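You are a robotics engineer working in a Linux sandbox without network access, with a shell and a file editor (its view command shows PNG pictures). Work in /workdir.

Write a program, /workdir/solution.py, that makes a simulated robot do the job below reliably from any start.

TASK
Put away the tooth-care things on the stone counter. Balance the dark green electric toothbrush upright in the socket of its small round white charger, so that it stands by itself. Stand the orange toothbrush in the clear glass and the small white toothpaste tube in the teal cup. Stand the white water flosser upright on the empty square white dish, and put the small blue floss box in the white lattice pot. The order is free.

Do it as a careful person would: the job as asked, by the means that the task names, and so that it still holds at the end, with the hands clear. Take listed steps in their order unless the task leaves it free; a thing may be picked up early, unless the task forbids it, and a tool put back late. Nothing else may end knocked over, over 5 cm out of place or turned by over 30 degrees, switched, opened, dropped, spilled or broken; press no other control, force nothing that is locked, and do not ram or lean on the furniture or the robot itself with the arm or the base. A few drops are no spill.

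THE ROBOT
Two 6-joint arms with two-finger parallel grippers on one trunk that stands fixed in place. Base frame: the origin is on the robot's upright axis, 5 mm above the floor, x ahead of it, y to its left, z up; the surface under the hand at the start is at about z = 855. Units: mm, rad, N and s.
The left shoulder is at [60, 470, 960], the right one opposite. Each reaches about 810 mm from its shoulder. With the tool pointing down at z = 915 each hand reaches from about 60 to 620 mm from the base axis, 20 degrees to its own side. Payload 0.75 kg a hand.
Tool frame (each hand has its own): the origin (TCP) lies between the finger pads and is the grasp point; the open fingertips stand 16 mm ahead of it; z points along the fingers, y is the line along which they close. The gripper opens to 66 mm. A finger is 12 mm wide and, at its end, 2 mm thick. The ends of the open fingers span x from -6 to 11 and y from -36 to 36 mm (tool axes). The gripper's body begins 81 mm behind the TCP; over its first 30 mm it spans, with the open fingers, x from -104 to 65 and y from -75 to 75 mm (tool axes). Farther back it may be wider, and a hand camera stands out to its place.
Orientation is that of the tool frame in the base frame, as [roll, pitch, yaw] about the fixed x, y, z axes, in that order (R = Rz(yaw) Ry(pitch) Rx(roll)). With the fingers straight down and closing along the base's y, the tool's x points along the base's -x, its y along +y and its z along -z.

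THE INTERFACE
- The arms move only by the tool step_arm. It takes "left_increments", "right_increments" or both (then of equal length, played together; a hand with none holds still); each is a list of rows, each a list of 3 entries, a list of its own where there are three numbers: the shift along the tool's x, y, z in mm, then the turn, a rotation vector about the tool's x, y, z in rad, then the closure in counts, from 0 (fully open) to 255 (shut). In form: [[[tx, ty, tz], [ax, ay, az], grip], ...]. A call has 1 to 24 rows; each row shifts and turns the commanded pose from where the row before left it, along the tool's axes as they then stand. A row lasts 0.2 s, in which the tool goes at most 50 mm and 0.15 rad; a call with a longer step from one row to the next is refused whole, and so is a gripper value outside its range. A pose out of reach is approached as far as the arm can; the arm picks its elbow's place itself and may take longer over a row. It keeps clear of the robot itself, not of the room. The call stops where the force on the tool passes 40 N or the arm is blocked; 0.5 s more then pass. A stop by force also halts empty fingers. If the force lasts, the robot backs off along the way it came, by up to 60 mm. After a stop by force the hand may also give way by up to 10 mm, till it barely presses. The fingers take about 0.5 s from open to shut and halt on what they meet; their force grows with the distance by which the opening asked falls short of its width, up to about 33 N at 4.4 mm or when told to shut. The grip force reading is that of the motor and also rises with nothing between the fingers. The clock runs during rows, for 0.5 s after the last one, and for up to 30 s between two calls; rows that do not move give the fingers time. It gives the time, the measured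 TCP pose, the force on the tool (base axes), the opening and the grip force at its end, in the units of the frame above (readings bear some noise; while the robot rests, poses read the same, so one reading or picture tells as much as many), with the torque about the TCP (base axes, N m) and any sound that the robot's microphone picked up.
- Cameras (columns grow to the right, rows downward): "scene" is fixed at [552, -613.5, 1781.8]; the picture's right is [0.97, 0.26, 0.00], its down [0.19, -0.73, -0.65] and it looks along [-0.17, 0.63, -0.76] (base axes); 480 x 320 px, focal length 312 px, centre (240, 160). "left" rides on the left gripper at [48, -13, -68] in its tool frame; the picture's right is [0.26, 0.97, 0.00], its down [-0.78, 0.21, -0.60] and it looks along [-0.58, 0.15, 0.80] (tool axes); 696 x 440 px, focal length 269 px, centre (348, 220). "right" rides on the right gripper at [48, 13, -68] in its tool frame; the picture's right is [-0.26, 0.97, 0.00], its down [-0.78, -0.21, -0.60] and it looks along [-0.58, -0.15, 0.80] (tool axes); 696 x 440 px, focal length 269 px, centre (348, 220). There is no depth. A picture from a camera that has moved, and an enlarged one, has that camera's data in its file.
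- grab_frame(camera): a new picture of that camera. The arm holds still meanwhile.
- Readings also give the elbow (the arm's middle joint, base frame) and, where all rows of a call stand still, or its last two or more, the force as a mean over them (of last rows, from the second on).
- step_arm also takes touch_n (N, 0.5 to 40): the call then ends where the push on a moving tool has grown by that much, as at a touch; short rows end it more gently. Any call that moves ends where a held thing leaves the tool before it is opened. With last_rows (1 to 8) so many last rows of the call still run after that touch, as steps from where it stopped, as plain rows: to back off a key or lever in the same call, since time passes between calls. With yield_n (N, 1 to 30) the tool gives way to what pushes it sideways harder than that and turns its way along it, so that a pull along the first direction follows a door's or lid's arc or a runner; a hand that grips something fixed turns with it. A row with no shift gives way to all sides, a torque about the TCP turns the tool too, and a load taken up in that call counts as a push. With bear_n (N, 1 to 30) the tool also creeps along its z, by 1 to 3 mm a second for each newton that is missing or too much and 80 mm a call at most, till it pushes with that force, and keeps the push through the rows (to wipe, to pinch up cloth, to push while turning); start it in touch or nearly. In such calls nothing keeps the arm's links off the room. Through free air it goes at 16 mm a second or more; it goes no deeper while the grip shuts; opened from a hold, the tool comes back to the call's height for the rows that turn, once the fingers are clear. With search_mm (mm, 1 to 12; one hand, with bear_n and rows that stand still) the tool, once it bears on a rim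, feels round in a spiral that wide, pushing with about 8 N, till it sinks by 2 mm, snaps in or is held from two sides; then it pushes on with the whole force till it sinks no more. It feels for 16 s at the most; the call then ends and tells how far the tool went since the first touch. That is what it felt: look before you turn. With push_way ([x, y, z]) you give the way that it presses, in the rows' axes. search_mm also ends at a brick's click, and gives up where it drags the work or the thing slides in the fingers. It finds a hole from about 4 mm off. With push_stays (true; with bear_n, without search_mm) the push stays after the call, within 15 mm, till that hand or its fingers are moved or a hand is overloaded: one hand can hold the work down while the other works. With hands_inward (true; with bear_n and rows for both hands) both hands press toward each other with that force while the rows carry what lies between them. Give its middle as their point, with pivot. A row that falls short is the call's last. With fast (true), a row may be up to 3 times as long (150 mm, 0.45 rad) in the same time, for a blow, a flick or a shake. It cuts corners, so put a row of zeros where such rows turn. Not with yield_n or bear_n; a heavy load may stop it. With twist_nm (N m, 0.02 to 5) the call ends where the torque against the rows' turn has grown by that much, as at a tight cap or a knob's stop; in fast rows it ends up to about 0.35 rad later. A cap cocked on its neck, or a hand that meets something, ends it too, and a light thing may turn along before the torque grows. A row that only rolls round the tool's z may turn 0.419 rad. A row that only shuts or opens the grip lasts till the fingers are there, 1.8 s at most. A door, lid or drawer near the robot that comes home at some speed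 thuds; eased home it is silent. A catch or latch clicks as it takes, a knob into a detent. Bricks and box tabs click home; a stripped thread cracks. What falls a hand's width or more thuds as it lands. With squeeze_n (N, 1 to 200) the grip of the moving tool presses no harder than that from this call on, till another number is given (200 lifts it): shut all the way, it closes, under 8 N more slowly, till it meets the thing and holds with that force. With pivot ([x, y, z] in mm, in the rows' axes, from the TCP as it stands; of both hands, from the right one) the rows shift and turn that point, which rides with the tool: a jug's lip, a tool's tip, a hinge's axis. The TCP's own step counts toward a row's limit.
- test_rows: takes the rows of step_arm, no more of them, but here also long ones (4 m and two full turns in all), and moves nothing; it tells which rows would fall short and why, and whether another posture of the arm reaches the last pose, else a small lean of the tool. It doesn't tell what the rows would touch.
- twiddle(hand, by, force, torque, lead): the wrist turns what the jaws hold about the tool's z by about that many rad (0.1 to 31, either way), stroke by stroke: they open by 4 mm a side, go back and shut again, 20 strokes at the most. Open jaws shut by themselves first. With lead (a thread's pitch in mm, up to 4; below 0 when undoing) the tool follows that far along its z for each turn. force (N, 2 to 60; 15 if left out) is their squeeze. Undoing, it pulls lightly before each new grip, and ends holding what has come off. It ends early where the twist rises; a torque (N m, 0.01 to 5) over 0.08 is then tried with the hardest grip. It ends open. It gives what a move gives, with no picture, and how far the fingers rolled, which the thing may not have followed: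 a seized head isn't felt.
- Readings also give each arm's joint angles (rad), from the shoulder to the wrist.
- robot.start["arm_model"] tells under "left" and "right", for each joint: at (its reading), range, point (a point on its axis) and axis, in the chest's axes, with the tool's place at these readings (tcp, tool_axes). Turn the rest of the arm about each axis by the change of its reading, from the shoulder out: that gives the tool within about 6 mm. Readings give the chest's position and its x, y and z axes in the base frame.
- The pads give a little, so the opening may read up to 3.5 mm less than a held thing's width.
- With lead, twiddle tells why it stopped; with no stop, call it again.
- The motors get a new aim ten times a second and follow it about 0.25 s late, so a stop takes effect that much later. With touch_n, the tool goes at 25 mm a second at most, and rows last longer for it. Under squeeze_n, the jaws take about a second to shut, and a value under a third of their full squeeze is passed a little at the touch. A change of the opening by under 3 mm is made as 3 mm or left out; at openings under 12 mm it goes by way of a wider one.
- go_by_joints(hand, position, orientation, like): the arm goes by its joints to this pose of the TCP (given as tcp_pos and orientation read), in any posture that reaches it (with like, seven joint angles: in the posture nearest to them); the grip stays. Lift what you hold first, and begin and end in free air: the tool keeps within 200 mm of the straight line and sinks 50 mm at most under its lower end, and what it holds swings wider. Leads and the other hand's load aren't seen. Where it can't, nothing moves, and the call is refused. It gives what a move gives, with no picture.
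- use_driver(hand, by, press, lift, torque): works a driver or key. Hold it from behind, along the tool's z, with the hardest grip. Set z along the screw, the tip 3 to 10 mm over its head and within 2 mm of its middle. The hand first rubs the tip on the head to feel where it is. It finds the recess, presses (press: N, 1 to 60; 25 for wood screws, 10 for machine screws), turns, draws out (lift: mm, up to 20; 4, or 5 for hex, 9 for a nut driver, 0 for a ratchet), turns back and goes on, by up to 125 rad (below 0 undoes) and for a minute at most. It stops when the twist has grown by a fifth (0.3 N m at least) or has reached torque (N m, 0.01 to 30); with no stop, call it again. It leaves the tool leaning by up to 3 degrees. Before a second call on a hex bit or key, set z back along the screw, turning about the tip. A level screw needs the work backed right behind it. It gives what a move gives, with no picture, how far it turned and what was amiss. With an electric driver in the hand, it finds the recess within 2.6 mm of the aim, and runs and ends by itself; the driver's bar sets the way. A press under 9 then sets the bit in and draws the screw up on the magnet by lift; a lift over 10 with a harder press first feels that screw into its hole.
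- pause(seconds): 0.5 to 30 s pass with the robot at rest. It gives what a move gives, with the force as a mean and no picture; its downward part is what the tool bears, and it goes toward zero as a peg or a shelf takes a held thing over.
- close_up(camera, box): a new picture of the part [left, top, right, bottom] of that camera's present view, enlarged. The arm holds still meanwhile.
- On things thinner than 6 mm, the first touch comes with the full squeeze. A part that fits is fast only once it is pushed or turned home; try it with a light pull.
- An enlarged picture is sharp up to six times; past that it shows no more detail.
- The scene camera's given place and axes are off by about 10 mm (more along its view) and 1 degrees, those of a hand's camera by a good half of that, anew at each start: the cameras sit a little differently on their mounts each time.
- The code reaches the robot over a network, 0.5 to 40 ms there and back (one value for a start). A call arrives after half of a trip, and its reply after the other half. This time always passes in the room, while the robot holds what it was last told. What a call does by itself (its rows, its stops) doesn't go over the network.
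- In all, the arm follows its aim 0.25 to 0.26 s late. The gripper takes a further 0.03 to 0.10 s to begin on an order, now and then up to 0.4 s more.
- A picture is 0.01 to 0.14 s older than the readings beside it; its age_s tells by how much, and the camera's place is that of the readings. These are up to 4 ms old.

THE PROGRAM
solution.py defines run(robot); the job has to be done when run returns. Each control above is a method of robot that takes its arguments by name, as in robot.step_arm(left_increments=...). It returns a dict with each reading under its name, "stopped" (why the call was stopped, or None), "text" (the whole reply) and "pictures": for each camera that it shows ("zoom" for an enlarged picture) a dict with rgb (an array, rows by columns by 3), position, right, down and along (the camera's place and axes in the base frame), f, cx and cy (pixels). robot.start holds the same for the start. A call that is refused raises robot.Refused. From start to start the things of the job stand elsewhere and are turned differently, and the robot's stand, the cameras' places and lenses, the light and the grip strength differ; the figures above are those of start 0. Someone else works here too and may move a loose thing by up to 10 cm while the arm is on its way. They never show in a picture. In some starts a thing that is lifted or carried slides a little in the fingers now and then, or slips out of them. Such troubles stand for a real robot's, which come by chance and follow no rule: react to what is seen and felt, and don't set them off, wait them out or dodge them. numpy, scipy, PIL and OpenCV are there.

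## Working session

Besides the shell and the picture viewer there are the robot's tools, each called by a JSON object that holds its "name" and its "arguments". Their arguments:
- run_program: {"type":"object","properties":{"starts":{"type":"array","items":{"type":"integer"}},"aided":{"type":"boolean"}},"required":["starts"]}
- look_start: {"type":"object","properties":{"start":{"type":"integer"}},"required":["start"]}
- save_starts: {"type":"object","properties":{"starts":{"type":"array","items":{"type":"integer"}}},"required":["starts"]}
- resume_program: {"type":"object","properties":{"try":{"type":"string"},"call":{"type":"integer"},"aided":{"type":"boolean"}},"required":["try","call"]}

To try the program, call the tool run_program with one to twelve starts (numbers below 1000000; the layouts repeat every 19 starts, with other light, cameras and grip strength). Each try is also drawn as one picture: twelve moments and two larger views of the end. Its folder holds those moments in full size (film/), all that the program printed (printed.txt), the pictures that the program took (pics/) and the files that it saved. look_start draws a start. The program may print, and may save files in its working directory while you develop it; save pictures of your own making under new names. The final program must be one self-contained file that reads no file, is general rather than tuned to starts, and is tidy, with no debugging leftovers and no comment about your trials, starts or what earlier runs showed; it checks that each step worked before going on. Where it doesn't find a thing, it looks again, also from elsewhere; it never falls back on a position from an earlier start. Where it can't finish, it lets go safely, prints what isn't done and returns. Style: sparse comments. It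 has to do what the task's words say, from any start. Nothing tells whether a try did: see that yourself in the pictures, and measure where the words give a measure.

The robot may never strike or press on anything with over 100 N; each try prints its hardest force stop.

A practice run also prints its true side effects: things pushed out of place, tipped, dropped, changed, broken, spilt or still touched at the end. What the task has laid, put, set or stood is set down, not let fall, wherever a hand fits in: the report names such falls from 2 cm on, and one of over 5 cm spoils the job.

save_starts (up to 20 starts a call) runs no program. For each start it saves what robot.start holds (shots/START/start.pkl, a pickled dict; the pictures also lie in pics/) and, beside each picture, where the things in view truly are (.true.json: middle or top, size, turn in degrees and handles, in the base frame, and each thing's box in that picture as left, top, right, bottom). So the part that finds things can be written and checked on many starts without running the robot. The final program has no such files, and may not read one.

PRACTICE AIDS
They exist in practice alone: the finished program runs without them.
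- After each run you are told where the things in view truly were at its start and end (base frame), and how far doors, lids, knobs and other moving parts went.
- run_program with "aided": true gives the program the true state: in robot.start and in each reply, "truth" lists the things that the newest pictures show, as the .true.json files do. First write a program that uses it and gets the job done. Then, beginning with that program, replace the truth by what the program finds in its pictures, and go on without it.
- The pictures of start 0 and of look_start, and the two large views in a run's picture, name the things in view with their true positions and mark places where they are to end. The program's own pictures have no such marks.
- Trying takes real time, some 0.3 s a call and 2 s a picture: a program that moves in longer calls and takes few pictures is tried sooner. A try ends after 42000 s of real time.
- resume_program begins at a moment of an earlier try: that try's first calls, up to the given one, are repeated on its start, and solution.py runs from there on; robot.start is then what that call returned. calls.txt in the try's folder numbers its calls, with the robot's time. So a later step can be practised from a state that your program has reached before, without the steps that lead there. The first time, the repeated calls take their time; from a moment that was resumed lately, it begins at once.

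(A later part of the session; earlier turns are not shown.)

{"name": "run_program", "arguments": {"starts": [500006,500007,500008,500009,500010,500011,500012,73101,84217,95333,612449,923565]}}

```text
start 500006: the program ran to its end; ended at 391 s after 522 calls; force stops 0; side effects: none; picture: runs/025_start500006/film.png
truly, at the start (base frame, mm): electric toothbrush middle [524.0, -44.0, 965.0], turned 87.0 degrees; toothbrush charger top [648.0, 19.0, 866.0], turned -93.0 degrees; toothbrush middle [427.0, -37.0, 859.0], turned 87.0 degrees; tooth glass middle [551.0, 42.0, 904.0], turned 146.0 degrees; toothpaste tube middle [411.0, 164.0, 897.0], turned 69.0 degrees; rinsing cup middle [527.0, 156.0, 904.0], turned 106.0 degrees; water flosser middle [543.0, -342.0, 971.0], turned -143.0 degrees; tablet dish middle [510.0, -163.0, 858.0], turned -74.0 degrees; dental floss box middle [374.0, 286.0, 861.0], turned -110.0 degrees; lattice pot middle [548.0, 303.0, 897.0], turned 56.0 degrees; blue dental floss lid middle [373.0, 286.0, 870.0], turned to -0.0 degrees (shut 0.0, open 120.0); brush head middle [534.0, -45.0, 1067.0], turned to -40.0 degrees (shut -40.0, open 40.0); make-up brush middle [577.0, -498.0, 869.0], turned 89.0 degrees; nail gel brush middle [595.0, -764.0, 860.0], turned 91.0 degrees; make-up sponge middle [568.0, -837.0, 866.0]
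truly, at the end (base frame, mm): electric toothbrush middle [646.0, 19.0, 977.0], turned 60.0 degrees; toothbrush charger top [646.0, 18.0, 866.0], turned -93.0 degrees; toothbrush middle [565.0, 55.0, 940.0], turned 47.0 degrees; tooth glass middle [551.0, 42.0, 904.0], turned 146.0 degrees; toothpaste tube middle [537.0, 145.0, 901.0], turned 136.0 degrees; rinsing cup middle [527.0, 156.0, 904.0], turned 106.0 degrees; water flosser middle [509.0, -160.0, 975.0], turned -121.0 degrees; tablet dish middle [510.0, -163.0, 858.0], turned -74.0 degrees; dental floss box middle [547.0, 301.0, 865.0], turned 35.0 degrees; lattice pot middle [548.0, 302.0, 897.0], turned 57.0 degrees; polishing cloth middle [515.0, 526.0, 860.0], its own corners [[637.0, 467.0, 857.0], [636.0, 471.0, 863.0], [396.0, 470.0, 863.0], [397.0, 465.0, 857.0]], 52% lying open; make-up brush middle [577.0, -498.0, 869.0], turned 89.0 degrees; water flosser button middle [519.0, -166.0, 983.0], slid to -0.0 (shut 0.0, open 3.0); blue dental floss lid middle [548.0, 300.0, 874.0], turned to -0.0 degrees (shut 0.0, open 120.0); counter stop valve middle [500.0, 805.0, 954.0], turned to 90.0 degrees (shut 0.0, open 90.0); gold ring middle [635.0, -406.0, 861.0], turned 87.0 degrees
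truly, parts that move: blue dental floss lid turns from 0 (shut) to 120 (open) degrees: -0 at the start, -0 to -0 on the way, -0 at the end; brush head turns from -40 (shut) to 40 (open) degrees: -40 at the start, -40 to -40 on the way, -40 at the end; electric toothbrush button slides from 0 (shut) to 2 (open) mm: -0 at the start, -0 to -0 on the way, -0 at the end; water flosser button slides from 0 (shut) to 3 (open) mm: -0 at the start, -0 to -0 on the way, -0 at the end; pill crusher lever turns from 0 (shut) to 80 (open) degrees: 0 at the start, 0 to 0 on the way, 0 at the end; counter stop valve turns from 0 (shut) to 90 (open) degrees: 90 at the start, 90 to 90 on the way, 90 at the end; facial steamer switch turns from -8 (shut) to 8 (open) degrees: -8 at the start, -8 to -8 on the way, -8 at the end; basin cupboard right door turns from 0 (shut) to 95 (open) degrees: 0 at the start, 0 to 0 on the way, 0 at the end

start 500007: the program ran to its end; ended at 401 s after 539 calls; force stops 0; side effects: none; picture: runs/025_start500007/film.png
truly, at the start (base frame, mm): electric toothbrush middle [520.0, -148.0, 971.0], turned 87.0 degrees; toothbrush charger top [644.0, -84.0, 872.0], turned -93.0 degrees; toothbrush middle [423.0, -141.0, 865.0], turned 87.0 degrees; tooth glass middle [539.0, -70.0, 910.0], turned 83.0 degrees; toothpaste tube middle [371.0, 60.0, 904.0], turned 8.0 degrees; rinsing cup middle [485.0, 36.0, 910.0], turned -105.0 degrees; water flosser middle [512.0, -430.0, 977.0], turned -38.0 degrees; tablet dish middle [506.0, -270.0, 864.0], turned 1.0 degrees; dental floss box middle [445.0, 292.0, 867.0], turned 179.0 degrees; lattice pot middle [438.0, 169.0, 902.0], turned 28.0 degrees; blue dental floss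 lid middle [445.0, 291.0, 883.0], turned to 18.8 degrees (shut 0.0, open 120.0); make-up brush middle [573.0, -602.0, 875.0], turned 89.0 degrees
truly, at the end (base frame, mm): electric toothbrush middle [646.0, -82.0, 983.0], turned 65.0 degrees; toothbrush charger top [646.0, -82.0, 872.0], turned -94.0 degrees; toothbrush middle [561.0, -70.0, 945.0], turned -5.0 degrees; tooth glass middle [539.0, -70.0, 910.0], turned 83.0 degrees; toothpaste tube middle [495.0, 27.0, 908.0], turned -44.0 degrees; rinsing cup middle [485.0, 36.0, 910.0], turned -105.0 degrees; water flosser middle [509.0, -274.0, 981.0], turned -1.0 degrees; tablet dish middle [506.0, -270.0, 864.0], turned 1.0 degrees; dental floss box middle [441.0, 178.0, 887.0], turned 121.0 degrees; lattice pot middle [437.0, 169.0, 902.0], turned 28.0 degrees; water flosser button middle [509.0, -263.0, 989.0], slid to -0.0 (shut 0.0, open 3.0); counter stop valve middle [496.0, 701.0, 960.0], turned to 90.0 degrees (shut 0.0, open 90.0); polishing cloth middle [511.0, 423.0, 866.0], its own corners [[633.0, 364.0, 863.0], [632.0, 368.0, 869.0], [392.0, 367.0, 869.0], [393.0, 362.0, 863.0]], 52% lying open; make-up brush middle [573.0, -602.0, 875.0], turned 89.0 degrees; gold ring middle [630.0, -509.0, 867.0], turned 87.0 degrees; blue dental floss lid middle [427.0, 170.0, 887.0], turned to 17.9 degrees (shut 0.0, open 120.0)
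truly, parts that move: blue dental floss lid turns from 0 (shut) to 120 (open) degrees: 18.8 at the start, 17.9 to 18.8 on the way, 17.9 at the end; water flosser button slides from 0 (shut) to 3 (open) mm: -0 at the start, -0 to -0 on the way, -0 at the end; brush head turns from -40 (shut) to 40 (open) degrees: -40 at the start, -40 to -40 on the way, -40 at the end; electric toothbrush button slides from 0 (shut) to 2 (open) mm: -0 at the start, -0 to -0 on the way, -0 at the end; pill crusher lever turns from 0 (shut) to 80 (open) degrees: 0 at the start, 0 to 0 on the way, 0 at the end; counter stop valve turns from 0 (shut) to 90 (open) degrees: 90 at the start, 90 to 90 on the way, 90 at the end; facial steamer switch turns from -8 (shut) to 8 (open) degrees: -8 at the start, -8 to -8 on the way, -8 at the end

start 500008: the program ran to its end; ended at 488 s after 579 calls; force stops 0; side effects: none; picture: runs/025_start500008/film.png
truly, at the start (base frame, mm): electric toothbrush middle [544.0, 13.0, 973.0], turned 90.0 degrees; toothbrush charger top [664.0, 82.0, 874.0], turned -90.0 degrees; toothbrush middle [446.0, 15.0, 867.0], turned 90.0 degrees; tooth glass middle [541.0, 104.0, 912.0], turned 115.0 degrees; toothpaste tube middle [446.0, 353.0, 906.0], turned 119.0 degrees; rinsing cup middle [582.0, 277.0, 912.0], turned 114.0 degrees; water flosser middle [399.0, -223.0, 980.0], turned 31.0 degrees; tablet dish middle [544.0, -127.0, 866.0], turned 90.0 degrees; dental floss box middle [443.0, 270.0, 869.0], turned 2.0 degrees; lattice pot middle [591.0, 417.0, 903.0], turned 171.0 degrees; blue dental floss lid middle [443.0, 269.0, 879.0], turned to -0.0 degrees (shut 0.0, open 120.0); water flosser button middle [393.0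, -213.0, 987.0], slid to -0.0 (shut 0.0, open 3.0); make-up brush middle [615.0, -438.0, 878.0], turned 92.0 degrees
truly, at the end (base frame, mm): electric toothbrush middle [664.0, 82.0, 985.0], turned 46.0 degrees; toothbrush charger top [664.0, 82.0, 874.0], turned -90.0 degrees; toothbrush middle [562.0, 104.0, 947.0], turned 1.0 degrees; tooth glass middle [541.0, 104.0, 912.0], turned 115.0 degrees; toothpaste tube middle [593.0, 277.0, 910.0], turned 180.0 degrees; rinsing cup middle [582.0, 277.0, 912.0], turned 114.0 degrees; water flosser middle [545.0, -128.0, 984.0], turned 70.0 degrees; tablet dish middle [544.0, -127.0, 866.0], turned 90.0 degrees; dental floss box middle [607.0, 416.0, 891.0], turned -80.0 degrees; lattice pot middle [596.0, 415.0, 903.0], turned 172.0 degrees; polishing cloth middle [505.0, 582.0, 868.0], its own corners [[631.0, 530.0, 865.0], [630.0, 534.0, 871.0], [390.0, 520.0, 871.0], [391.0, 516.0, 866.0]], 52% lying open; blue dental floss lid middle [597.0, 414.0, 893.0], turned to 0.0 degrees (shut 0.0, open 120.0); make-up brush middle [615.0, -438.0, 878.0], turned 92.0 degrees; water flosser button middle [535.0, -125.0, 991.0], slid to -0.0 (shut 0.0, open 3.0)
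truly, parts that move: blue dental floss lid turns from 0 (shut) to 120 (open) degrees: -0 at the start, -0 to -0 on the way, 0 at the end; water flosser button slides from 0 (shut) to 3 (open) mm: -0 at the start, -0 to -0 on the way, -0 at the end; brush head turns from -40 (shut) to 40 (open) degrees: -40 at the start, -40 to -40 on the way, -40 at the end; electric toothbrush button slides from 0 (shut) to 2 (open) mm: -0 at the start, -0 to -0 on the way, -0 at the end; pill crusher lever turns from 0 (shut) to 80 (open) degrees: 0 at the start, 0 to 0 on the way, 0 at the end; facial steamer switch turns from -8 (shut) to 8 (open) degrees: -8 at the start, -8 to -8 on the way, -8 at the end; basin cupboard right door turns from 0 (shut) to 95 (open) degrees: 13.8 at the start, 13.8 to 13.8 on the way, 13.8 at the end; counter stop valve turns from 0 (shut) to 90 (open) degrees: 90 at the start, 90 to 90 on the way, 90 at the end
orange toothbrush: stopped in row 5 (left hand): the held thing left the tool; the commanded pose is now the measured one

start 500009: the program ran to its end; ended at 404 s after 555 calls; force stops 0; side effects: none; picture: runs/025_start500009/film.png
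truly, at the start (base frame, mm): electric toothbrush middle [513.0, -149.0, 975.0], turned 88.0 degrees; toothbrush charger top [635.0, -82.0, 876.0], turned -92.0 degrees; toothbrush middle [416.0, -144.0, 869.0], turned 88.0 degrees; tooth glass middle [550.0, -69.0, 914.0], turned -5.0 degrees; toothpaste tube middle [450.0, 151.0, 907.0], turned -108.0 degrees; rinsing cup middle [527.0, 60.0, 914.0], turned 106.0 degrees; water flosser middle [344.0, -329.0, 981.0], turned 25.0 degrees; tablet dish middle [502.0, -293.0, 868.0], turned -165.0 degrees; dental floss box middle [371.0, 294.0, 870.0], turned -146.0 degrees; lattice pot middle [540.0, 236.0, 904.0], turned -90.0 degrees; blue dental floss lid middle [371.0, 294.0, 884.0], turned to 10.5 degrees (shut 0.0, open 120.0); make-up brush middle [578.0, -601.0, 879.0], turned 90.0 degrees
truly, at the end (base frame, mm): electric toothbrush middle [635.0, -84.0, 987.0], turned 68.0 degrees; toothbrush charger top [634.0, -84.0, 876.0], turned -92.0 degrees; toothbrush middle [566.0, -54.0, 948.0], turned 45.0 degrees; tooth glass middle [550.0, -69.0, 914.0], turned -5.0 degrees; toothpaste tube middle [523.0, 51.0, 911.0], turned -53.0 degrees; rinsing cup middle [527.0, 60.0, 914.0], turned 106.0 degrees; water flosser middle [505.0, -294.0, 985.0], turned 40.0 degrees; tablet dish middle [502.0, -293.0, 868.0], turned -165.0 degrees; dental floss box middle [546.0, 234.0, 891.0], turned -160.0 degrees; lattice pot middle [540.0, 237.0, 904.0], turned -90.0 degrees; water flosser button middle [498.0, -285.0, 993.0], slid to -0.0 (shut 0.0, open 3.0); polishing cloth middle [489.0, 421.0, 869.0], its own corners [[613.0, 366.0, 867.0], [612.0, 370.0, 873.0], [372.0, 362.0, 873.0], [372.0, 357.0, 867.0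]], 52% lying open; make-up brush middle [578.0, -601.0, 879.0], turned 90.0 degrees; blue dental floss lid middle [542.0, 246.0, 893.0], turned to 8.9 degrees (shut 0.0, open 120.0); gold ring middle [633.0, -508.0, 871.0], turned 89.0 degrees; silver bangle middle [660.0, -428.0, 871.0], turned 88.0 degrees
truly, parts that move: blue dental floss lid turns from 0 (shut) to 120 (open) degrees: 10.5 at the start, 8.9 to 10.5 on the way, 8.9 at the end; brush head turns from -40 (shut) to 40 (open) degrees: -40 at the start, -40 to -40 on the way, -40 at the end; electric toothbrush button slides from 0 (shut) to 2 (open) mm: -0 at the start, -0 to -0 on the way, -0 at the end; pill crusher lever turns from 0 (shut) to 80 (open) degrees: 0 at the start, 0 to 0 on the way, 0 at the end; counter stop valve turns from 0 (shut) to 90 (open) degrees: 90 at the start, 90 to 90 on the way, 90 at the end; water flosser button slides from 0 (shut) to 3 (open) mm: -0 at the start, -0 to -0 on the way, -0 at the end; facial steamer switch turns from -8 (shut) to 8 (open) degrees: -8 at the start, -8 to -8 on the way, -8 at the end; dental top drawer slides from 0 (shut) to 380 (open) mm: 0 at the start, 0 to 0 on the way, 0 at the end
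floss box: it is not seen where it was set down

start 500010: the program ran to its end; ended at 376 s after 528 calls; force stops 0; side effects: none; picture: runs/025_start500010/film.png
truly, at the start (base frame, mm): electric toothbrush middle [505.0, 13.0, 965.0], turned 88.0 degrees; toothbrush charger top [627.0, 80.0, 866.0], turned -92.0 degrees; toothbrush middle [408.0, 18.0, 859.0], turned 88.0 degrees; tooth glass middle [529.0, 108.0, 904.0], turned 178.0 degrees; toothpaste tube middle [483.0, 295.0, 898.0], turned -30.0 degrees; rinsing cup middle [483.0, 207.0, 904.0], turned 138.0 degrees; water flosser middle [419.0, -331.0, 971.0], turned -77.0 degrees; tablet dish middle [492.0, -91.0, 858.0], turned 92.0 degrees; dental floss box middle [410.0, 382.0, 861.0], turned -19.0 degrees; lattice pot middle [508.0, 370.0, 896.0], turned -97.0 degrees; blue dental floss lid middle [410.0, 383.0, 876.0], turned to 14.9 degrees (shut 0.0, open 120.0); make-up brush middle [566.0, -439.0, 870.0], turned 90.0 degrees; toothbrush charger middle [627.0, 80.0, 868.0], turned -92.0 degrees; wax disc middle [639.0, -467.0, 865.0], turned 88.0 degrees; wax disc middle [637.0, -514.0, 865.0], turned 88.0 degrees
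truly, at the end (base frame, mm): electric toothbrush middle [626.0, 80.0, 977.0], turned 67.0 degrees; toothbrush charger top [626.0, 81.0, 866.0], turned -92.0 degrees; toothbrush middle [550.0, 105.0, 939.0], turned -3.0 degrees; tooth glass middle [529.0, 108.0, 904.0], turned 178.0 degrees; toothpaste tube middle [483.0, 207.0, 902.0], turned -33.0 degrees; rinsing cup middle [483.0, 207.0, 904.0], turned 138.0 degrees; water flosser middle [489.0, -92.0, 975.0], turned -71.0 degrees; tablet dish middle [492.0, -91.0, 858.0], turned 92.0 degrees; dental floss box middle [510.0, 367.0, 865.0], turned 32.0 degrees; lattice pot middle [508.0, 370.0, 896.0], turned -97.0 degrees; blue dental floss lid middle [510.0, 367.0, 880.0], turned to 13.9 degrees (shut 0.0, open 120.0); polishing cloth middle [480.0, 583.0, 860.0], its own corners [[604.0, 528.0, 857.0], [603.0, 532.0, 863.0], [363.0, 524.0, 863.0], [364.0, 519.0, 857.0]], 52% lying open; make-up brush middle [566.0, -439.0, 870.0], turned 90.0 degrees; wax disc middle [639.0, -467.0, 865.0], turned 88.0 degrees; wax disc middle [637.0, -514.0, 865.0], turned 88.0 degrees; gold ring middle [626.0, -345.0, 861.0], turned 89.0 degrees
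truly, parts that move: blue dental floss lid turns from 0 (shut) to 120 (open) degrees: 14.9 at the start, 13.9 to 14.9 on the way, 13.9 at the end; brush head turns from -40 (shut) to 40 (open) degrees: -40 at the start, -40 to -40 on the way, -40 at the end; electric toothbrush button slides from 0 (shut) to 2 (open) mm: -0 at the start, -0 to -0 on the way, -0 at the end; water flosser button slides from 0 (shut) to 3 (open) mm: -0 at the start, -0 to -0 on the way, -0 at the end; pill crusher lever turns from 0 (shut) to 80 (open) degrees: 0 at the start, 0 to 0 on the way, 0 at the end; facial steamer switch turns from -8 (shut) to 8 (open) degrees: -8 at the start, -8 to -8 on the way, -8 at the end

start 500011: the program ran to its end; ended at 406 s after 487 calls; force stops 0; side effects: none; picture: runs/025_start500011/film.png
truly, at the start (base frame, mm): electric toothbrush middle [489.0, -4.0, 966.0], turned 93.0 degrees; toothbrush charger top [605.0, 72.0, 867.0], turned -87.0 degrees; toothbrush middle [391.0, -7.0, 860.0], turned 93.0 degrees; tooth glass middle [423.0, 166.0, 905.0], turned -53.0 degrees; toothpaste tube middle [328.0, 127.0, 899.0], turned 82.0 degrees; rinsing cup middle [532.0, 206.0, 905.0], turned 114.0 degrees; water flosser middle [452.0, -297.0, 973.0], turned -60.0 degrees; tablet dish middle [474.0, -87.0, 859.0], turned -178.0 degrees; dental floss box middle [398.0, 430.0, 861.0], turned 142.0 degrees; lattice pot middle [441.0, 319.0, 896.0], turned 82.0 degrees; blue dental floss lid middle [398.0, 431.0, 870.0], turned to -0.0 degrees (shut 0.0, open 120.0); make-up brush middle [584.0, -450.0, 871.0], turned 95.0 degrees; toothbrush charger middle [605.0, 72.0, 869.0], turned -87.0 degrees
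truly, at the end (base frame, mm): electric toothbrush middle [606.0, 72.0, 978.0], turned 111.0 degrees; toothbrush charger top [605.0, 72.0, 867.0], turned -87.0 degrees; toothbrush middle [437.0, 181.0, 940.0], turned 49.0 degrees; tooth glass middle [423.0, 166.0, 905.0], turned -53.0 degrees; toothpaste tube middle [532.0, 198.0, 903.0], turned 88.0 degrees; rinsing cup middle [532.0, 206.0, 905.0], turned 114.0 degrees; water flosser middle [475.0, -88.0, 977.0], turned -19.0 degrees; tablet dish middle [474.0, -87.0, 859.0], turned -178.0 degrees; dental floss box middle [442.0, 314.0, 865.0], turned -133.0 degrees; lattice pot middle [442.0, 319.0, 896.0], turned 83.0 degrees; polishing cloth middle [419.0, 563.0, 861.0], its own corners [[547.0, 517.0, 858.0], [546.0, 521.0, 864.0], [307.0, 495.0, 864.0], [308.0, 490.0, 859.0]], 52% lying open; blue dental floss lid middle [442.0, 315.0, 874.0], turned to -0.0 degrees (shut 0.0, open 120.0); make-up brush middle [584.0, -450.0, 871.0], turned 95.0 degrees; counter stop valve middle [375.0, 838.0, 955.0], turned to 90.0 degrees (shut 0.0, open 90.0); wax disc middle [659.0, -471.0, 866.0], turned 93.0 degrees
truly, parts that move: blue dental floss lid turns from 0 (shut) to 120 (open) degrees: -0 at the start, -0 to -0 on the way, -0 at the end; brush head turns from -40 (shut) to 40 (open) degrees: -40 at the start, -40 to -40 on the way, -40 at the end; electric toothbrush button slides from 0 (shut) to 2 (open) mm: -0 at the start, -0 to -0 on the way, -0 at the end; water flosser button slides from 0 (shut) to 3 (open) mm: -0 at the start, -0 to -0 on the way, -0 at the end; pill crusher lever turns from 0 (shut) to 80 (open) degrees: 0 at the start, 0 to 0 on the way, 0 at the end; counter basin tap lever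 turns from 0 (shut) to 25 (open) degrees: -0 at the start, -0 to -0 on the way, -0 at the end; ultrasonic cleaner lid turns from 0 (shut) to 100 (open) degrees: -0 at the start, -0 to -0 on the way, -0 at the end; counter stop valve turns from 0 (shut) to 90 (open) degrees: 90 at the start, 90 to 90 on the way, 90 at the end

start 500012: the program ran to its end; ended at 402 s after 542 calls; force stops 0; side effects: none; picture: runs/025_start500012/film.png
truly, at the start (base frame, mm): electric toothbrush middle [547.0, -5.0, 971.0], turned 89.0 degrees; toothbrush charger top [668.0, 63.0, 872.0], turned -91.0 degrees; toothbrush middle [450.0, -1.0, 865.0], turned 89.0 degrees; tooth glass middle [572.0, 66.0, 910.0], turned 103.0 degrees; toothpaste tube middle [387.0, 100.0, 903.0], turned -37.0 degrees; rinsing cup middle [554.0, 181.0, 910.0], turned -25.0 degrees; water flosser middle [566.0, -279.0, 977.0], turned 10.0 degrees; tablet dish middle [545.0, -145.0, 864.0], turned 89.0 degrees; dental floss box middle [399.0, 358.0, 866.0], turned 172.0 degrees; lattice pot middle [554.0, 387.0, 902.0], turned -159.0 degrees; brush head middle [557.0, -5.0, 1073.0], turned to -40.0 degrees (shut -40.0, open 40.0); blue dental floss lid middle [399.0, 359.0, 875.0], turned to -0.0 degrees (shut 0.0, open 120.0)
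truly, at the end (base frame, mm): electric toothbrush middle [667.0, 61.0, 983.0], turned 77.0 degrees; toothbrush charger top [667.0, 61.0, 872.0], turned -91.0 degrees; toothbrush middle [573.0, 84.0, 946.0], turned 88.0 degrees; tooth glass middle [572.0, 66.0, 910.0], turned 103.0 degrees; toothpaste tube middle [562.0, 170.0, 907.0], turned -27.0 degrees; rinsing cup middle [554.0, 181.0, 910.0], turned -25.0 degrees; water flosser middle [547.0, -148.0, 981.0], turned -40.0 degrees; tablet dish middle [545.0, -145.0, 864.0], turned 89.0 degrees; dental floss box middle [554.0, 390.0, 870.0], turned -126.0 degrees; lattice pot middle [554.0, 385.0, 902.0], turned -159.0 degrees; polishing cloth middle [516.0, 565.0, 866.0], its own corners [[641.0, 511.0, 863.0], [640.0, 515.0, 869.0], [400.0, 504.0, 869.0], [400.0, 500.0, 863.0]], 52% lying open; blue dental floss lid middle [554.0, 390.0, 879.0], turned to -0.0 degrees (shut 0.0, open 120.0); make-up brush middle [613.0, -457.0, 876.0], turned 91.0 degrees; water flosser button middle [555.0, -139.0, 989.0], slid to -0.0 (shut 0.0, open 3.0)
truly, parts that move: brush head turns from -40 (shut) to 40 (open) degrees: -40 at the start, -40 to -40 on the way, -40 at the end; blue dental floss lid turns from 0 (shut) to 120 (open) degrees: -0 at the start, -0 to -0 on the way, -0 at the end; electric toothbrush button slides from 0 (shut) to 2 (open) mm: -0 at the start, -0 to -0 on the way, -0 at the end; water flosser button slides from 0 (shut) to 3 (open) mm: -0 at the start, -0 to -0 on the way, -0 at the end; pill crusher lever turns from 0 (shut) to 80 (open) degrees: 0 at the start, 0 to 0 on the way, 0 at the end; ultrasonic cleaner lid turns from 0 (shut) to 100 (open) degrees: -0 at the start, -0 to -0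 on the way, -0 at the end; facial steamer switch turns from -8 (shut) to 8 (open) degrees: -8 at the start, -8 to -8 on the way, -8 at the end; dental top drawer slides from 0 (shut) to 380 (open) mm: 0 at the start, 0 to 0 on the way, 0 at the end

start 73101: the program ran to its end; ended at 388 s after 526 calls; force stops 0; side effects: none; picture: runs/025_start73101/film.png
truly, at the start (base frame, mm): electric toothbrush middle [547.0, -5.0, 971.0], turned 89.0 degrees; toothbrush charger top [668.0, 63.0, 872.0], turned -91.0 degrees; toothbrush middle [450.0, -1.0, 865.0], turned 89.0 degrees; tooth glass middle [572.0, 66.0, 910.0], turned 103.0 degrees; toothpaste tube middle [387.0, 100.0, 903.0], turned -37.0 degrees; rinsing cup middle [554.0, 181.0, 910.0], turned -25.0 degrees; water flosser middle [566.0, -279.0, 977.0], turned 10.0 degrees; tablet dish middle [545.0, -145.0, 864.0], turned 89.0 degrees; dental floss box middle [399.0, 358.0, 866.0], turned 172.0 degrees; lattice pot middle [554.0, 387.0, 902.0], turned -159.0 degrees; brush head middle [557.0, -5.0, 1073.0], turned to -40.0 degrees (shut -40.0, open 40.0); blue dental floss lid middle [399.0, 359.0, 875.0], turned to -0.0 degrees (shut 0.0, open 120.0)
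truly, at the end (base frame, mm): electric toothbrush middle [668.0, 62.0, 983.0], turned 73.0 degrees; toothbrush charger top [668.0, 62.0, 872.0], turned -90.0 degrees; toothbrush middle [574.0, 84.0, 946.0], turned 90.0 degrees; tooth glass middle [572.0, 66.0, 910.0], turned 103.0 degrees; toothpaste tube middle [565.0, 184.0, 907.0], turned 0.0 degrees; rinsing cup middle [554.0, 181.0, 910.0], turned -25.0 degrees; water flosser middle [548.0, -147.0, 981.0], turned 1.0 degrees; tablet dish middle [545.0, -145.0, 864.0], turned 89.0 degrees; dental floss box middle [556.0, 389.0, 870.0], turned -169.0 degrees; lattice pot middle [555.0, 385.0, 902.0], turned -159.0 degrees; polishing cloth middle [516.0, 565.0, 866.0], its own corners [[641.0, 511.0, 863.0], [640.0, 515.0, 869.0], [400.0, 504.0, 869.0], [400.0, 500.0, 863.0]], 52% lying open; blue dental floss lid middle [556.0, 389.0, 879.0], turned to -0.0 degrees (shut 0.0, open 120.0); make-up brush middle [613.0, -457.0, 876.0], turned 91.0 degrees; water flosser button middle [547.0, -136.0, 989.0], slid to -0.0 (shut 0.0, open 3.0)
truly, parts that move: brush head turns from -40 (shut) to 40 (open) degrees: -40 at the start, -40 to -40 on the way, -40 at the end; blue dental floss lid turns from 0 (shut) to 120 (open) degrees: -0 at the start, -0 to -0 on the way, -0 at the end; water flosser button slides from 0 (shut) to 3 (open) mm: -0 at the start, -0 to -0 on the way, -0 at the end; electric toothbrush button slides from 0 (shut) to 2 (open) mm: -0 at the start, -0 to -0 on the way, -0 at the end; pill crusher lever turns from 0 (shut) to 80 (open) degrees: 0 at the start, 0 to 0 on the way, 0 at the end; ultrasonic cleaner lid turns from 0 (shut) to 100 (open) degrees: -0 at the start, -0 to -0 on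 the way, -0 at the end; facial steamer switch turns from -8 (shut) to 8 (open) degrees: -8 at the start, -8 to -8 on the way, -8 at the end; dental top drawer slides from 0 (shut) to 380 (open) mm: 0 at the start, 0 to 0 on the way, 0 at the end

start 84217: the program ran to its end; ended at 399 s after 548 calls; force stops 0; side effects: none; picture: runs/025_start84217/film.png
truly, at the start (base frame, mm): electric toothbrush middle [471.0, -121.0, 963.0], turned 84.0 degrees; toothbrush charger top [598.0, -63.0, 864.0], turned -96.0 degrees; toothbrush middle [375.0, -109.0, 857.0], turned 84.0 degrees; tooth glass middle [470.0, -39.0, 902.0], turned 102.0 degrees; toothpaste tube middle [414.0, 68.0, 895.0], turned 18.0 degrees; rinsing cup middle [523.0, 103.0, 902.0], turned 10.0 degrees; water flosser middle [440.0, -409.0, 969.0], turned -17.0 degrees; tablet dish middle [455.0, -216.0, 856.0], turned 89.0 degrees; dental floss box middle [386.0, 159.0, 858.0], turned 154.0 degrees; lattice pot middle [535.0, 306.0, 892.0], turned 66.0 degrees; blue dental floss lid middle [386.0, 159.0, 867.0], turned to -0.0 degrees (shut 0.0, open 120.0); water flosser button middle [444.0, -399.0, 977.0], slid to -0.0 (shut 0.0, open 3.0); make-up brush middle [503.0, -577.0, 867.0], turned 86.0 degrees; wax disc middle [564.0, -657.0, 862.0], turned 84.0 degrees; wax disc middle [569.0, -609.0, 862.0], turned 84.0 degrees; nail gel brush middle [508.0, -843.0, 857.0], turned 88.0 degrees
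truly, at the end (base frame, mm): electric toothbrush middle [598.0, -62.0, 975.0], turned 36.0 degrees; toothbrush charger top [598.0, -62.0, 864.0], turned -96.0 degrees; toothbrush middle [483.0, -56.0, 936.0], turned -47.0 degrees; tooth glass middle [470.0, -38.0, 902.0], turned 102.0 degrees; toothpaste tube middle [534.0, 93.0, 899.0], turned -47.0 degrees; rinsing cup middle [523.0, 103.0, 902.0], turned 10.0 degrees; water flosser middle [458.0, -218.0, 973.0], turned 22.0 degrees; tablet dish middle [455.0, -216.0, 856.0], turned 89.0 degrees; dental floss box middle [540.0, 286.0, 882.0], turned -155.0 degrees; lattice pot middle [534.0, 304.0, 892.0], turned 65.0 degrees; water flosser button middle [454.0, -208.0, 981.0], slid to -0.0 (shut 0.0, open 3.0); make-up brush middle [503.0, -577.0, 867.0], turned 86.0 degrees; polishing cloth middle [488.0, 449.0, 857.0], its own corners [[608.0, 385.0, 855.0], [607.0, 389.0, 861.0], [367.0, 399.0, 861.0], [368.0, 394.0, 855.0]], 52% lying open; counter stop valve middle [486.0, 728.0, 952.0], turned to 90.0 degrees (shut 0.0, open 90.0); gold ring middle [565.0, -487.0, 858.0], turned 84.0 degrees; trinket dish middle [596.0, -435.0, 858.0], turned 84.0 degrees
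truly, parts that move: blue dental floss lid turns from 0 (shut) to 120 (open) degrees: -0 at the start, -0 to -0 on the way, 0 at the end; water flosser button slides from 0 (shut) to 3 (open) mm: -0 at the start, -0 to -0 on the way, -0 at the end; brush head turns from -40 (shut) to 40 (open) degrees: -40 at the start, -40 to -40 on the way, -40 at the end; electric toothbrush button slides from 0 (shut) to 2 (open) mm: -0 at the start, -0 to -0 on the way, -0 at the end; pill crusher lever turns from 0 (shut) to 80 (open) degrees: 0 at the start, 0 to 0 on the way, 0 at the end; ultrasonic cleaner start button slides from 0 (shut) to 3 (open) mm: -0 at the start, -0 to -0 on the way, -0 at the end; ultrasonic cleaner lid turns from 0 (shut) to 100 (open) degrees: -0 at the start, -0 to -0 on the way, -0 at the end; counter stop valve turns from 0 (shut) to 90 (open) degrees: 90 at the start, 90 to 90 on the way, 90 at the end

start 95333: the program ran to its end; ended at 371 s after 503 calls; force stops 0; side effects: none; picture: runs/025_start95333/film.png
truly, at the start (base frame, mm): electric toothbrush middle [542.0, -215.0, 980.0], turned 86.0 degrees; toothbrush charger top [667.0, -152.0, 881.0], turned -91.0 degrees; toothbrush middle [445.0, -207.0, 874.0], turned 86.0 degrees; tooth glass middle [544.0, -137.0, 919.0], turned 0.0 degrees; toothpaste tube middle [374.0, 45.0, 913.0], turned -61.0 degrees; rinsing cup middle [507.0, -15.0, 919.0], turned -179.0 degrees; water flosser middle [496.0, -479.0, 987.0], turned 123.0 degrees; tablet dish middle [534.0, -355.0, 873.0], turned 86.0 degrees; dental floss box middle [424.0, 117.0, 876.0], turned -26.0 degrees; lattice pot middle [554.0, 180.0, 911.0], turned 3.0 degrees; brush head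 middle [553.0, -216.0, 1082.0], turned to -40.0 degrees (shut -40.0, open 40.0); counter stop valve middle [524.0, 634.0, 969.0], turned to 90.0 degrees (shut 0.0, open 90.0); polishing cloth middle [537.0, 355.0, 875.0], its own corners [[660.0, 296.0, 872.0], [658.0, 300.0, 878.0], [418.0, 300.0, 878.0], [419.0, 296.0, 873.0]], 52% lying open
truly, at the end (base frame, mm): electric toothbrush middle [668.0, -151.0, 992.0], turned 75.0 degrees; toothbrush charger top [668.0, -151.0, 881.0], turned -91.0 degrees; toothbrush middle [526.0, -136.0, 955.0], turned -179.0 degrees; tooth glass middle [545.0, -137.0, 919.0], turned 0.0 degrees; toothpaste tube middle [516.0, -6.0, 917.0], turned -134.0 degrees; rinsing cup middle [507.0, -15.0, 919.0], turned -179.0 degrees; water flosser middle [537.0, -353.0, 991.0], turned 130.0 degrees; tablet dish middle [534.0, -355.0, 873.0], turned 86.0 degrees; dental floss box middle [565.0, 170.0, 899.0], turned -118.0 degrees; lattice pot middle [555.0, 178.0, 911.0], turned 2.0 degrees; counter stop valve middle [524.0, 634.0, 969.0], turned to 90.0 degrees (shut 0.0, open 90.0); polishing cloth middle [537.0, 355.0, 875.0], its own corners [[660.0, 296.0, 872.0], [658.0, 300.0, 878.0], [418.0, 300.0, 878.0], [419.0, 296.0, 873.0]], 52% lying open; make-up brush middle [587.0, -669.0, 883.0], turned 88.0 degrees; gold ring middle [650.0, -577.0, 876.0], turned 87.0 degrees; pill crusher lever middle [738.0, -347.0, 999.0], turned to 0.0 degrees (shut 0.0, open 80.0); silver bangle middle [680.0, -499.0, 877.0], turned 86.0 degrees
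truly, parts that move: brush head turns from -40 (shut) to 40 (open) degrees: -40 at the start, -40 to -40 on the way, -40 at the end; counter stop valve turns from 0 (shut) to 90 (open) degrees: 90 at the start, 90 to 90 on the way, 90 at the end; water flosser button slides from 0 (shut) to 3 (open) mm: -0 at the start, -0 to -0 on the way, -0 at the end; electric toothbrush button slides from 0 (shut) to 2 (open) mm: -0 at the start, -0 to -0 on the way, -0 at the end; blue dental floss lid turns from 0 (shut) to 120 (open) degrees: 11.9 at the start, 8 to 11.9 on the way, 8 at the end; pill crusher lever turns from 0 (shut) to 80 (open) degrees: 0 at the start, 0 to 0 on the way, 0 at the end; facial steamer switch turns from -8 (shut) to 8 (open) degrees: -8 at the start, -8 to -8 on the way, -8 at the end; dental top drawer slides from 0 (shut) to 380 (open) mm: 0 at the start, 0 to 0 on the way, 0 at the end

start 612449: the program ran to its end; ended at 638 s after 798 calls; force stops 0; side effects: none; picture: runs/025_start612449/film.png
truly, at the start (base frame, mm): electric toothbrush middle [520.0, -148.0, 971.0], turned 87.0 degrees; toothbrush charger top [643.0, -85.0, 872.0], turned -93.0 degrees; toothbrush middle [423.0, -141.0, 865.0], turned 87.0 degrees; tooth glass middle [539.0, -70.0, 910.0], turned 83.0 degrees; toothpaste tube middle [371.0, 59.0, 904.0], turned 8.0 degrees; rinsing cup middle [485.0, 36.0, 910.0], turned -105.0 degrees; water flosser middle [512.0, -430.0, 977.0], turned -38.0 degrees; tablet dish middle [506.0, -270.0, 864.0], turned 1.0 degrees; dental floss box middle [445.0, 292.0, 867.0], turned 179.0 degrees; lattice pot middle [438.0, 169.0, 902.0], turned 28.0 degrees; blue dental floss lid middle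 [445.0, 290.0, 883.0], turned to 18.8 degrees (shut 0.0, open 120.0); counter stop valve middle [496.0, 701.0, 960.0], turned to 90.0 degrees (shut 0.0, open 90.0); polishing cloth middle [511.0, 422.0, 866.0], its own corners [[633.0, 364.0, 863.0], [632.0, 368.0, 869.0], [392.0, 367.0, 869.0], [393.0, 362.0, 863.0]], 52% lying open; water flosser button middle [518.0, -421.0, 985.0], slid to -0.0 (shut 0.0, open 3.0)
truly, at the end (base frame, mm): electric toothbrush middle [645.0, -82.0, 983.0], turned 107.0 degrees; toothbrush charger top [645.0, -83.0, 872.0], turned -94.0 degrees; toothbrush middle [551.0, -56.0, 945.0], turned 1.0 degrees; tooth glass middle [529.0, -57.0, 910.0], turned 86.0 degrees; toothpaste tube middle [496.0, 25.0, 908.0], turned -47.0 degrees; rinsing cup middle [485.0, 36.0, 910.0], turned -105.0 degrees; water flosser middle [507.0, -274.0, 981.0], turned 1.0 degrees; tablet dish middle [506.0, -270.0, 864.0], turned 1.0 degrees; dental floss box middle [437.0, 176.0, 887.0], turned 121.0 degrees; lattice pot middle [438.0, 168.0, 902.0], turned 29.0 degrees; water flosser button middle [507.0, -262.0, 989.0], slid to -0.0 (shut 0.0, open 3.0); counter stop valve middle [496.0, 701.0, 960.0], turned to 90.0 degrees (shut 0.0, open 90.0); polishing cloth middle [511.0, 422.0, 866.0], its own corners [[633.0, 364.0, 863.0], [632.0, 368.0, 869.0], [392.0, 367.0, 869.0], [393.0, 362.0, 863.0]], 52% lying open; make-up brush middle [572.0, -602.0, 875.0], turned 89.0 degrees; gold ring middle [630.0, -510.0, 867.0], turned 87.0 degrees; blue dental floss lid middle [423.0, 167.0, 887.0], turned to 17.7 degrees (shut 0.0, open 120.0)
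truly, parts that move: blue dental floss lid turns from 0 (shut) to 120 (open) degrees: 18.8 at the start, 17.7 to 18.8 on the way, 17.7 at the end; counter stop valve turns from 0 (shut) to 90 (open) degrees: 90 at the start, 90 to 90 on the way, 90 at the end; water flosser button slides from 0 (shut) to 3 (open) mm: -0 at the start, -0 to -0 on the way, -0 at the end; pill crusher lever turns from 0 (shut) to 80 (open) degrees: 0 at the start, 0 to 0 on the way, 0 at the end; brush head turns from -40 (shut) to 40 (open) degrees: -40 at the start, -40 to -39.6 on the way, -39.6 at the end; electric toothbrush button slides from 0 (shut) to 2 (open) mm: -0 at the start, -0 to -0 on the way, -0 at the end; facial steamer switch turns from -8 (shut) to 8 (open) degrees: -8 at the start, -8 to -8 on the way, -8 at the end
electric toothbrush: stopped in row 5 (right hand): the held thing left the tool; the commanded pose is now the measured one
electric toothbrush: it cannot be set down as it is held
floss box: it is not where it was
floss box: it is not where it was

start 923565: the program ran to its end; ended at 462 s after 595 calls; force stops 0; side effects: none; picture: runs/025_start923565/film.png
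truly, at the start (base frame, mm): electric toothbrush middle [487.0, -109.0, 971.0], turned 93.0 degrees; toothbrush charger top [603.0, -33.0, 872.0], turned -87.0 degrees; toothbrush middle [389.0, -111.0, 865.0], turned 93.0 degrees; tooth glass middle [456.0, -29.0, 910.0], turned 60.0 degrees; toothpaste tube middle [376.0, 113.0, 904.0], turned -36.0 degrees; rinsing cup middle [518.0, 83.0, 910.0], turned 93.0 degrees; water flosser middle [397.0, -429.0, 977.0], turned -104.0 degrees; tablet dish middle [497.0, -261.0, 864.0], turned 2.0 degrees; dental floss box middle [412.0, 312.0, 866.0], turned 40.0 degrees; lattice pot middle [503.0, 187.0, 901.0], turned 78.0 degrees; brush head middle [497.0, -108.0, 1073.0], turned to -40.0 degrees (shut -40.0, open 40.0); blue dental floss lid middle [412.0, 312.0, 875.0], turned to -0.0 degrees (shut 0.0, open 120.0)
truly, at the end (base frame, mm): electric toothbrush middle [604.0, -33.0, 983.0], turned 79.0 degrees; toothbrush charger top [604.0, -33.0, 872.0], turned -87.0 degrees; toothbrush middle [460.0, -9.0, 946.0], turned 90.0 degrees; tooth glass middle [456.0, -29.0, 910.0], turned 60.0 degrees; toothpaste tube middle [529.0, 71.0, 908.0], turned -47.0 degrees; rinsing cup middle [518.0, 83.0, 910.0], turned 93.0 degrees; water flosser middle [497.0, -259.0, 981.0], turned -101.0 degrees; tablet dish middle [497.0, -261.0, 864.0], turned 2.0 degrees; dental floss box middle [509.0, 189.0, 870.0], turned -72.0 degrees; lattice pot middle [504.0, 190.0, 901.0], turned 78.0 degrees; polishing cloth middle [420.0, 458.0, 866.0], its own corners [[548.0, 412.0, 863.0], [547.0, 416.0, 869.0], [308.0, 390.0, 869.0], [309.0, 386.0, 863.0]], 52% lying open; water flosser button middle [507.0, -261.0, 989.0],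 slid to -0.0 (shut 0.0, open 3.0); make-up brush middle [580.0, -556.0, 874.0], turned 95.0 degrees; gold ring middle [633.0, -458.0, 867.0], turned 93.0 degrees; blue dental floss lid middle [508.0, 189.0, 879.0], turned to -0.0 degrees (shut 0.0, open 120.0); trinket dish middle [655.0, -401.0, 866.0], turned 93.0 degrees
truly, parts that move: brush head turns from -40 (shut) to 40 (open) degrees: -40 at the start, -40 to -40 on the way, -40 at the end; blue dental floss lid turns from 0 (shut) to 120 (open) degrees: -0 at the start, -0 to -0 on the way, -0 at the end; electric toothbrush button slides from 0 (shut) to 2 (open) mm: -0 at the start, -0 to -0 on the way, -0 at the end; water flosser button slides from 0 (shut) to 3 (open) mm: -0 at the start, -0 to -0 on the way, -0 at the end; pill crusher lever turns from 0 (shut) to 80 (open) degrees: 0 at the start, 0 to 0 on the way, 0 at the end; counter stop valve turns from 0 (shut) to 90 (open) degrees: 90 at the start, 90 to 90 on the way, 90 at the end; facial steamer switch turns from -8 (shut) to 8 (open) degrees: -8 at the start, -8 to -8 on the way, -8 at the end
```

View /workdir/runs/025_start612449/film.png

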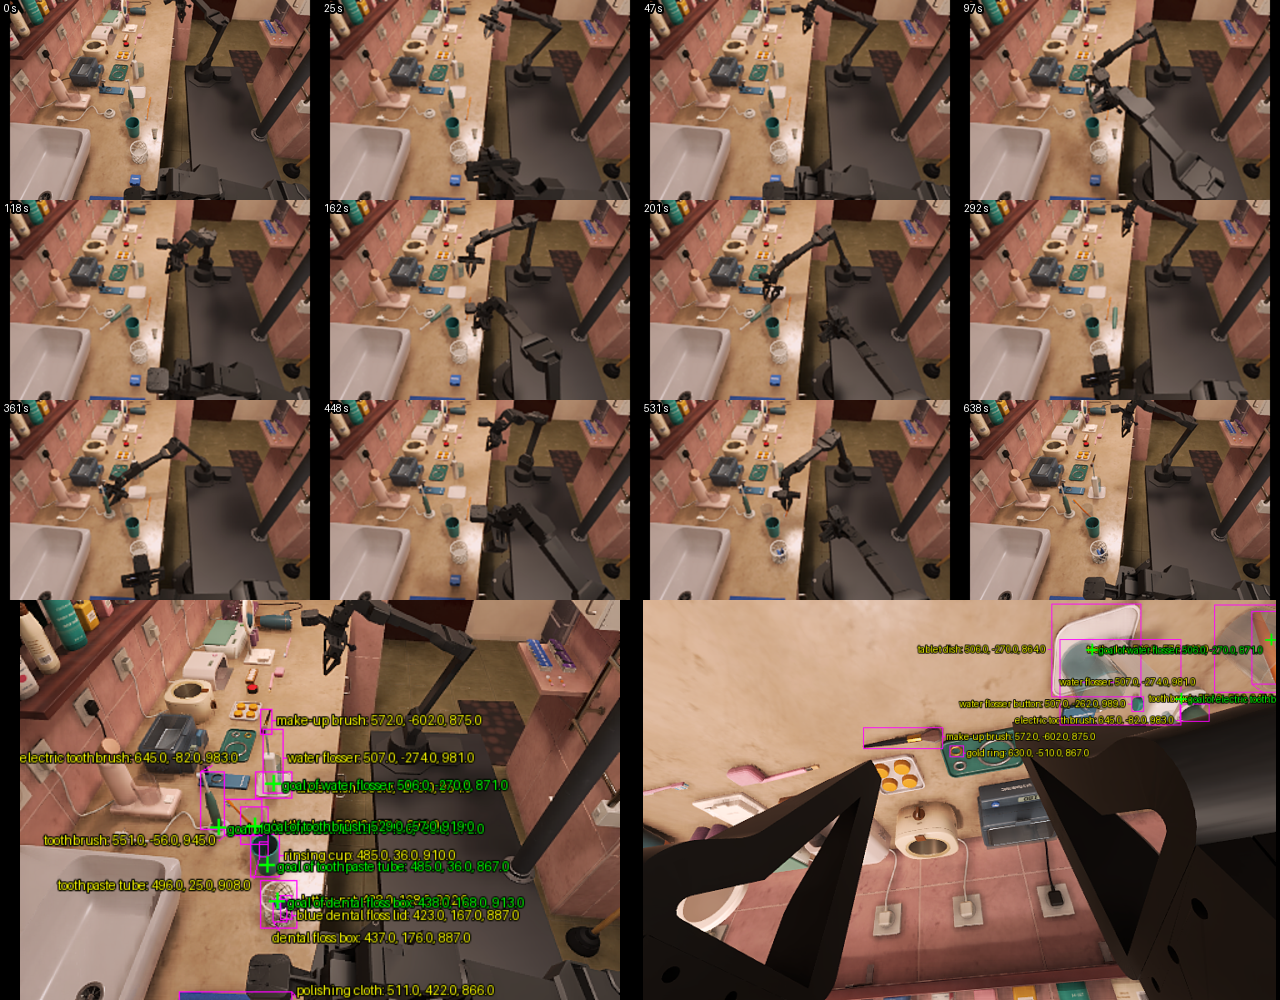

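```bash
cd /workdir && cmp solution.py /tmp/final_1.py && echo same && wc -l solution.py && cat runs/025_start612449/printed.txt | head -60; ls runs | tail -30
```

```text
same
2099 solution.py
electric toothbrush: stopped in row 5 (right hand): the held thing left the tool; the commanded pose is now the measured one
electric toothbrush: it cannot be set down as it is held
floss box: it is not where it was
floss box: it is not where it was
023_start1011
023_start1012
023_start1013
023_start1014
023_start1015
023_start239
024_start1016
024_start1017
024_start1018
024_start1019
024_start1020
024_start1021
024_start1022
024_start1023
024_start1024
024_start1025
024_start1026
024_start1027
025_start500006
025_start500007
025_start500008
025_start500009
025_start500010
025_start500011
025_start500012
025_start612449
025_start73101
025_start84217
025_start923565
025_start95333
```

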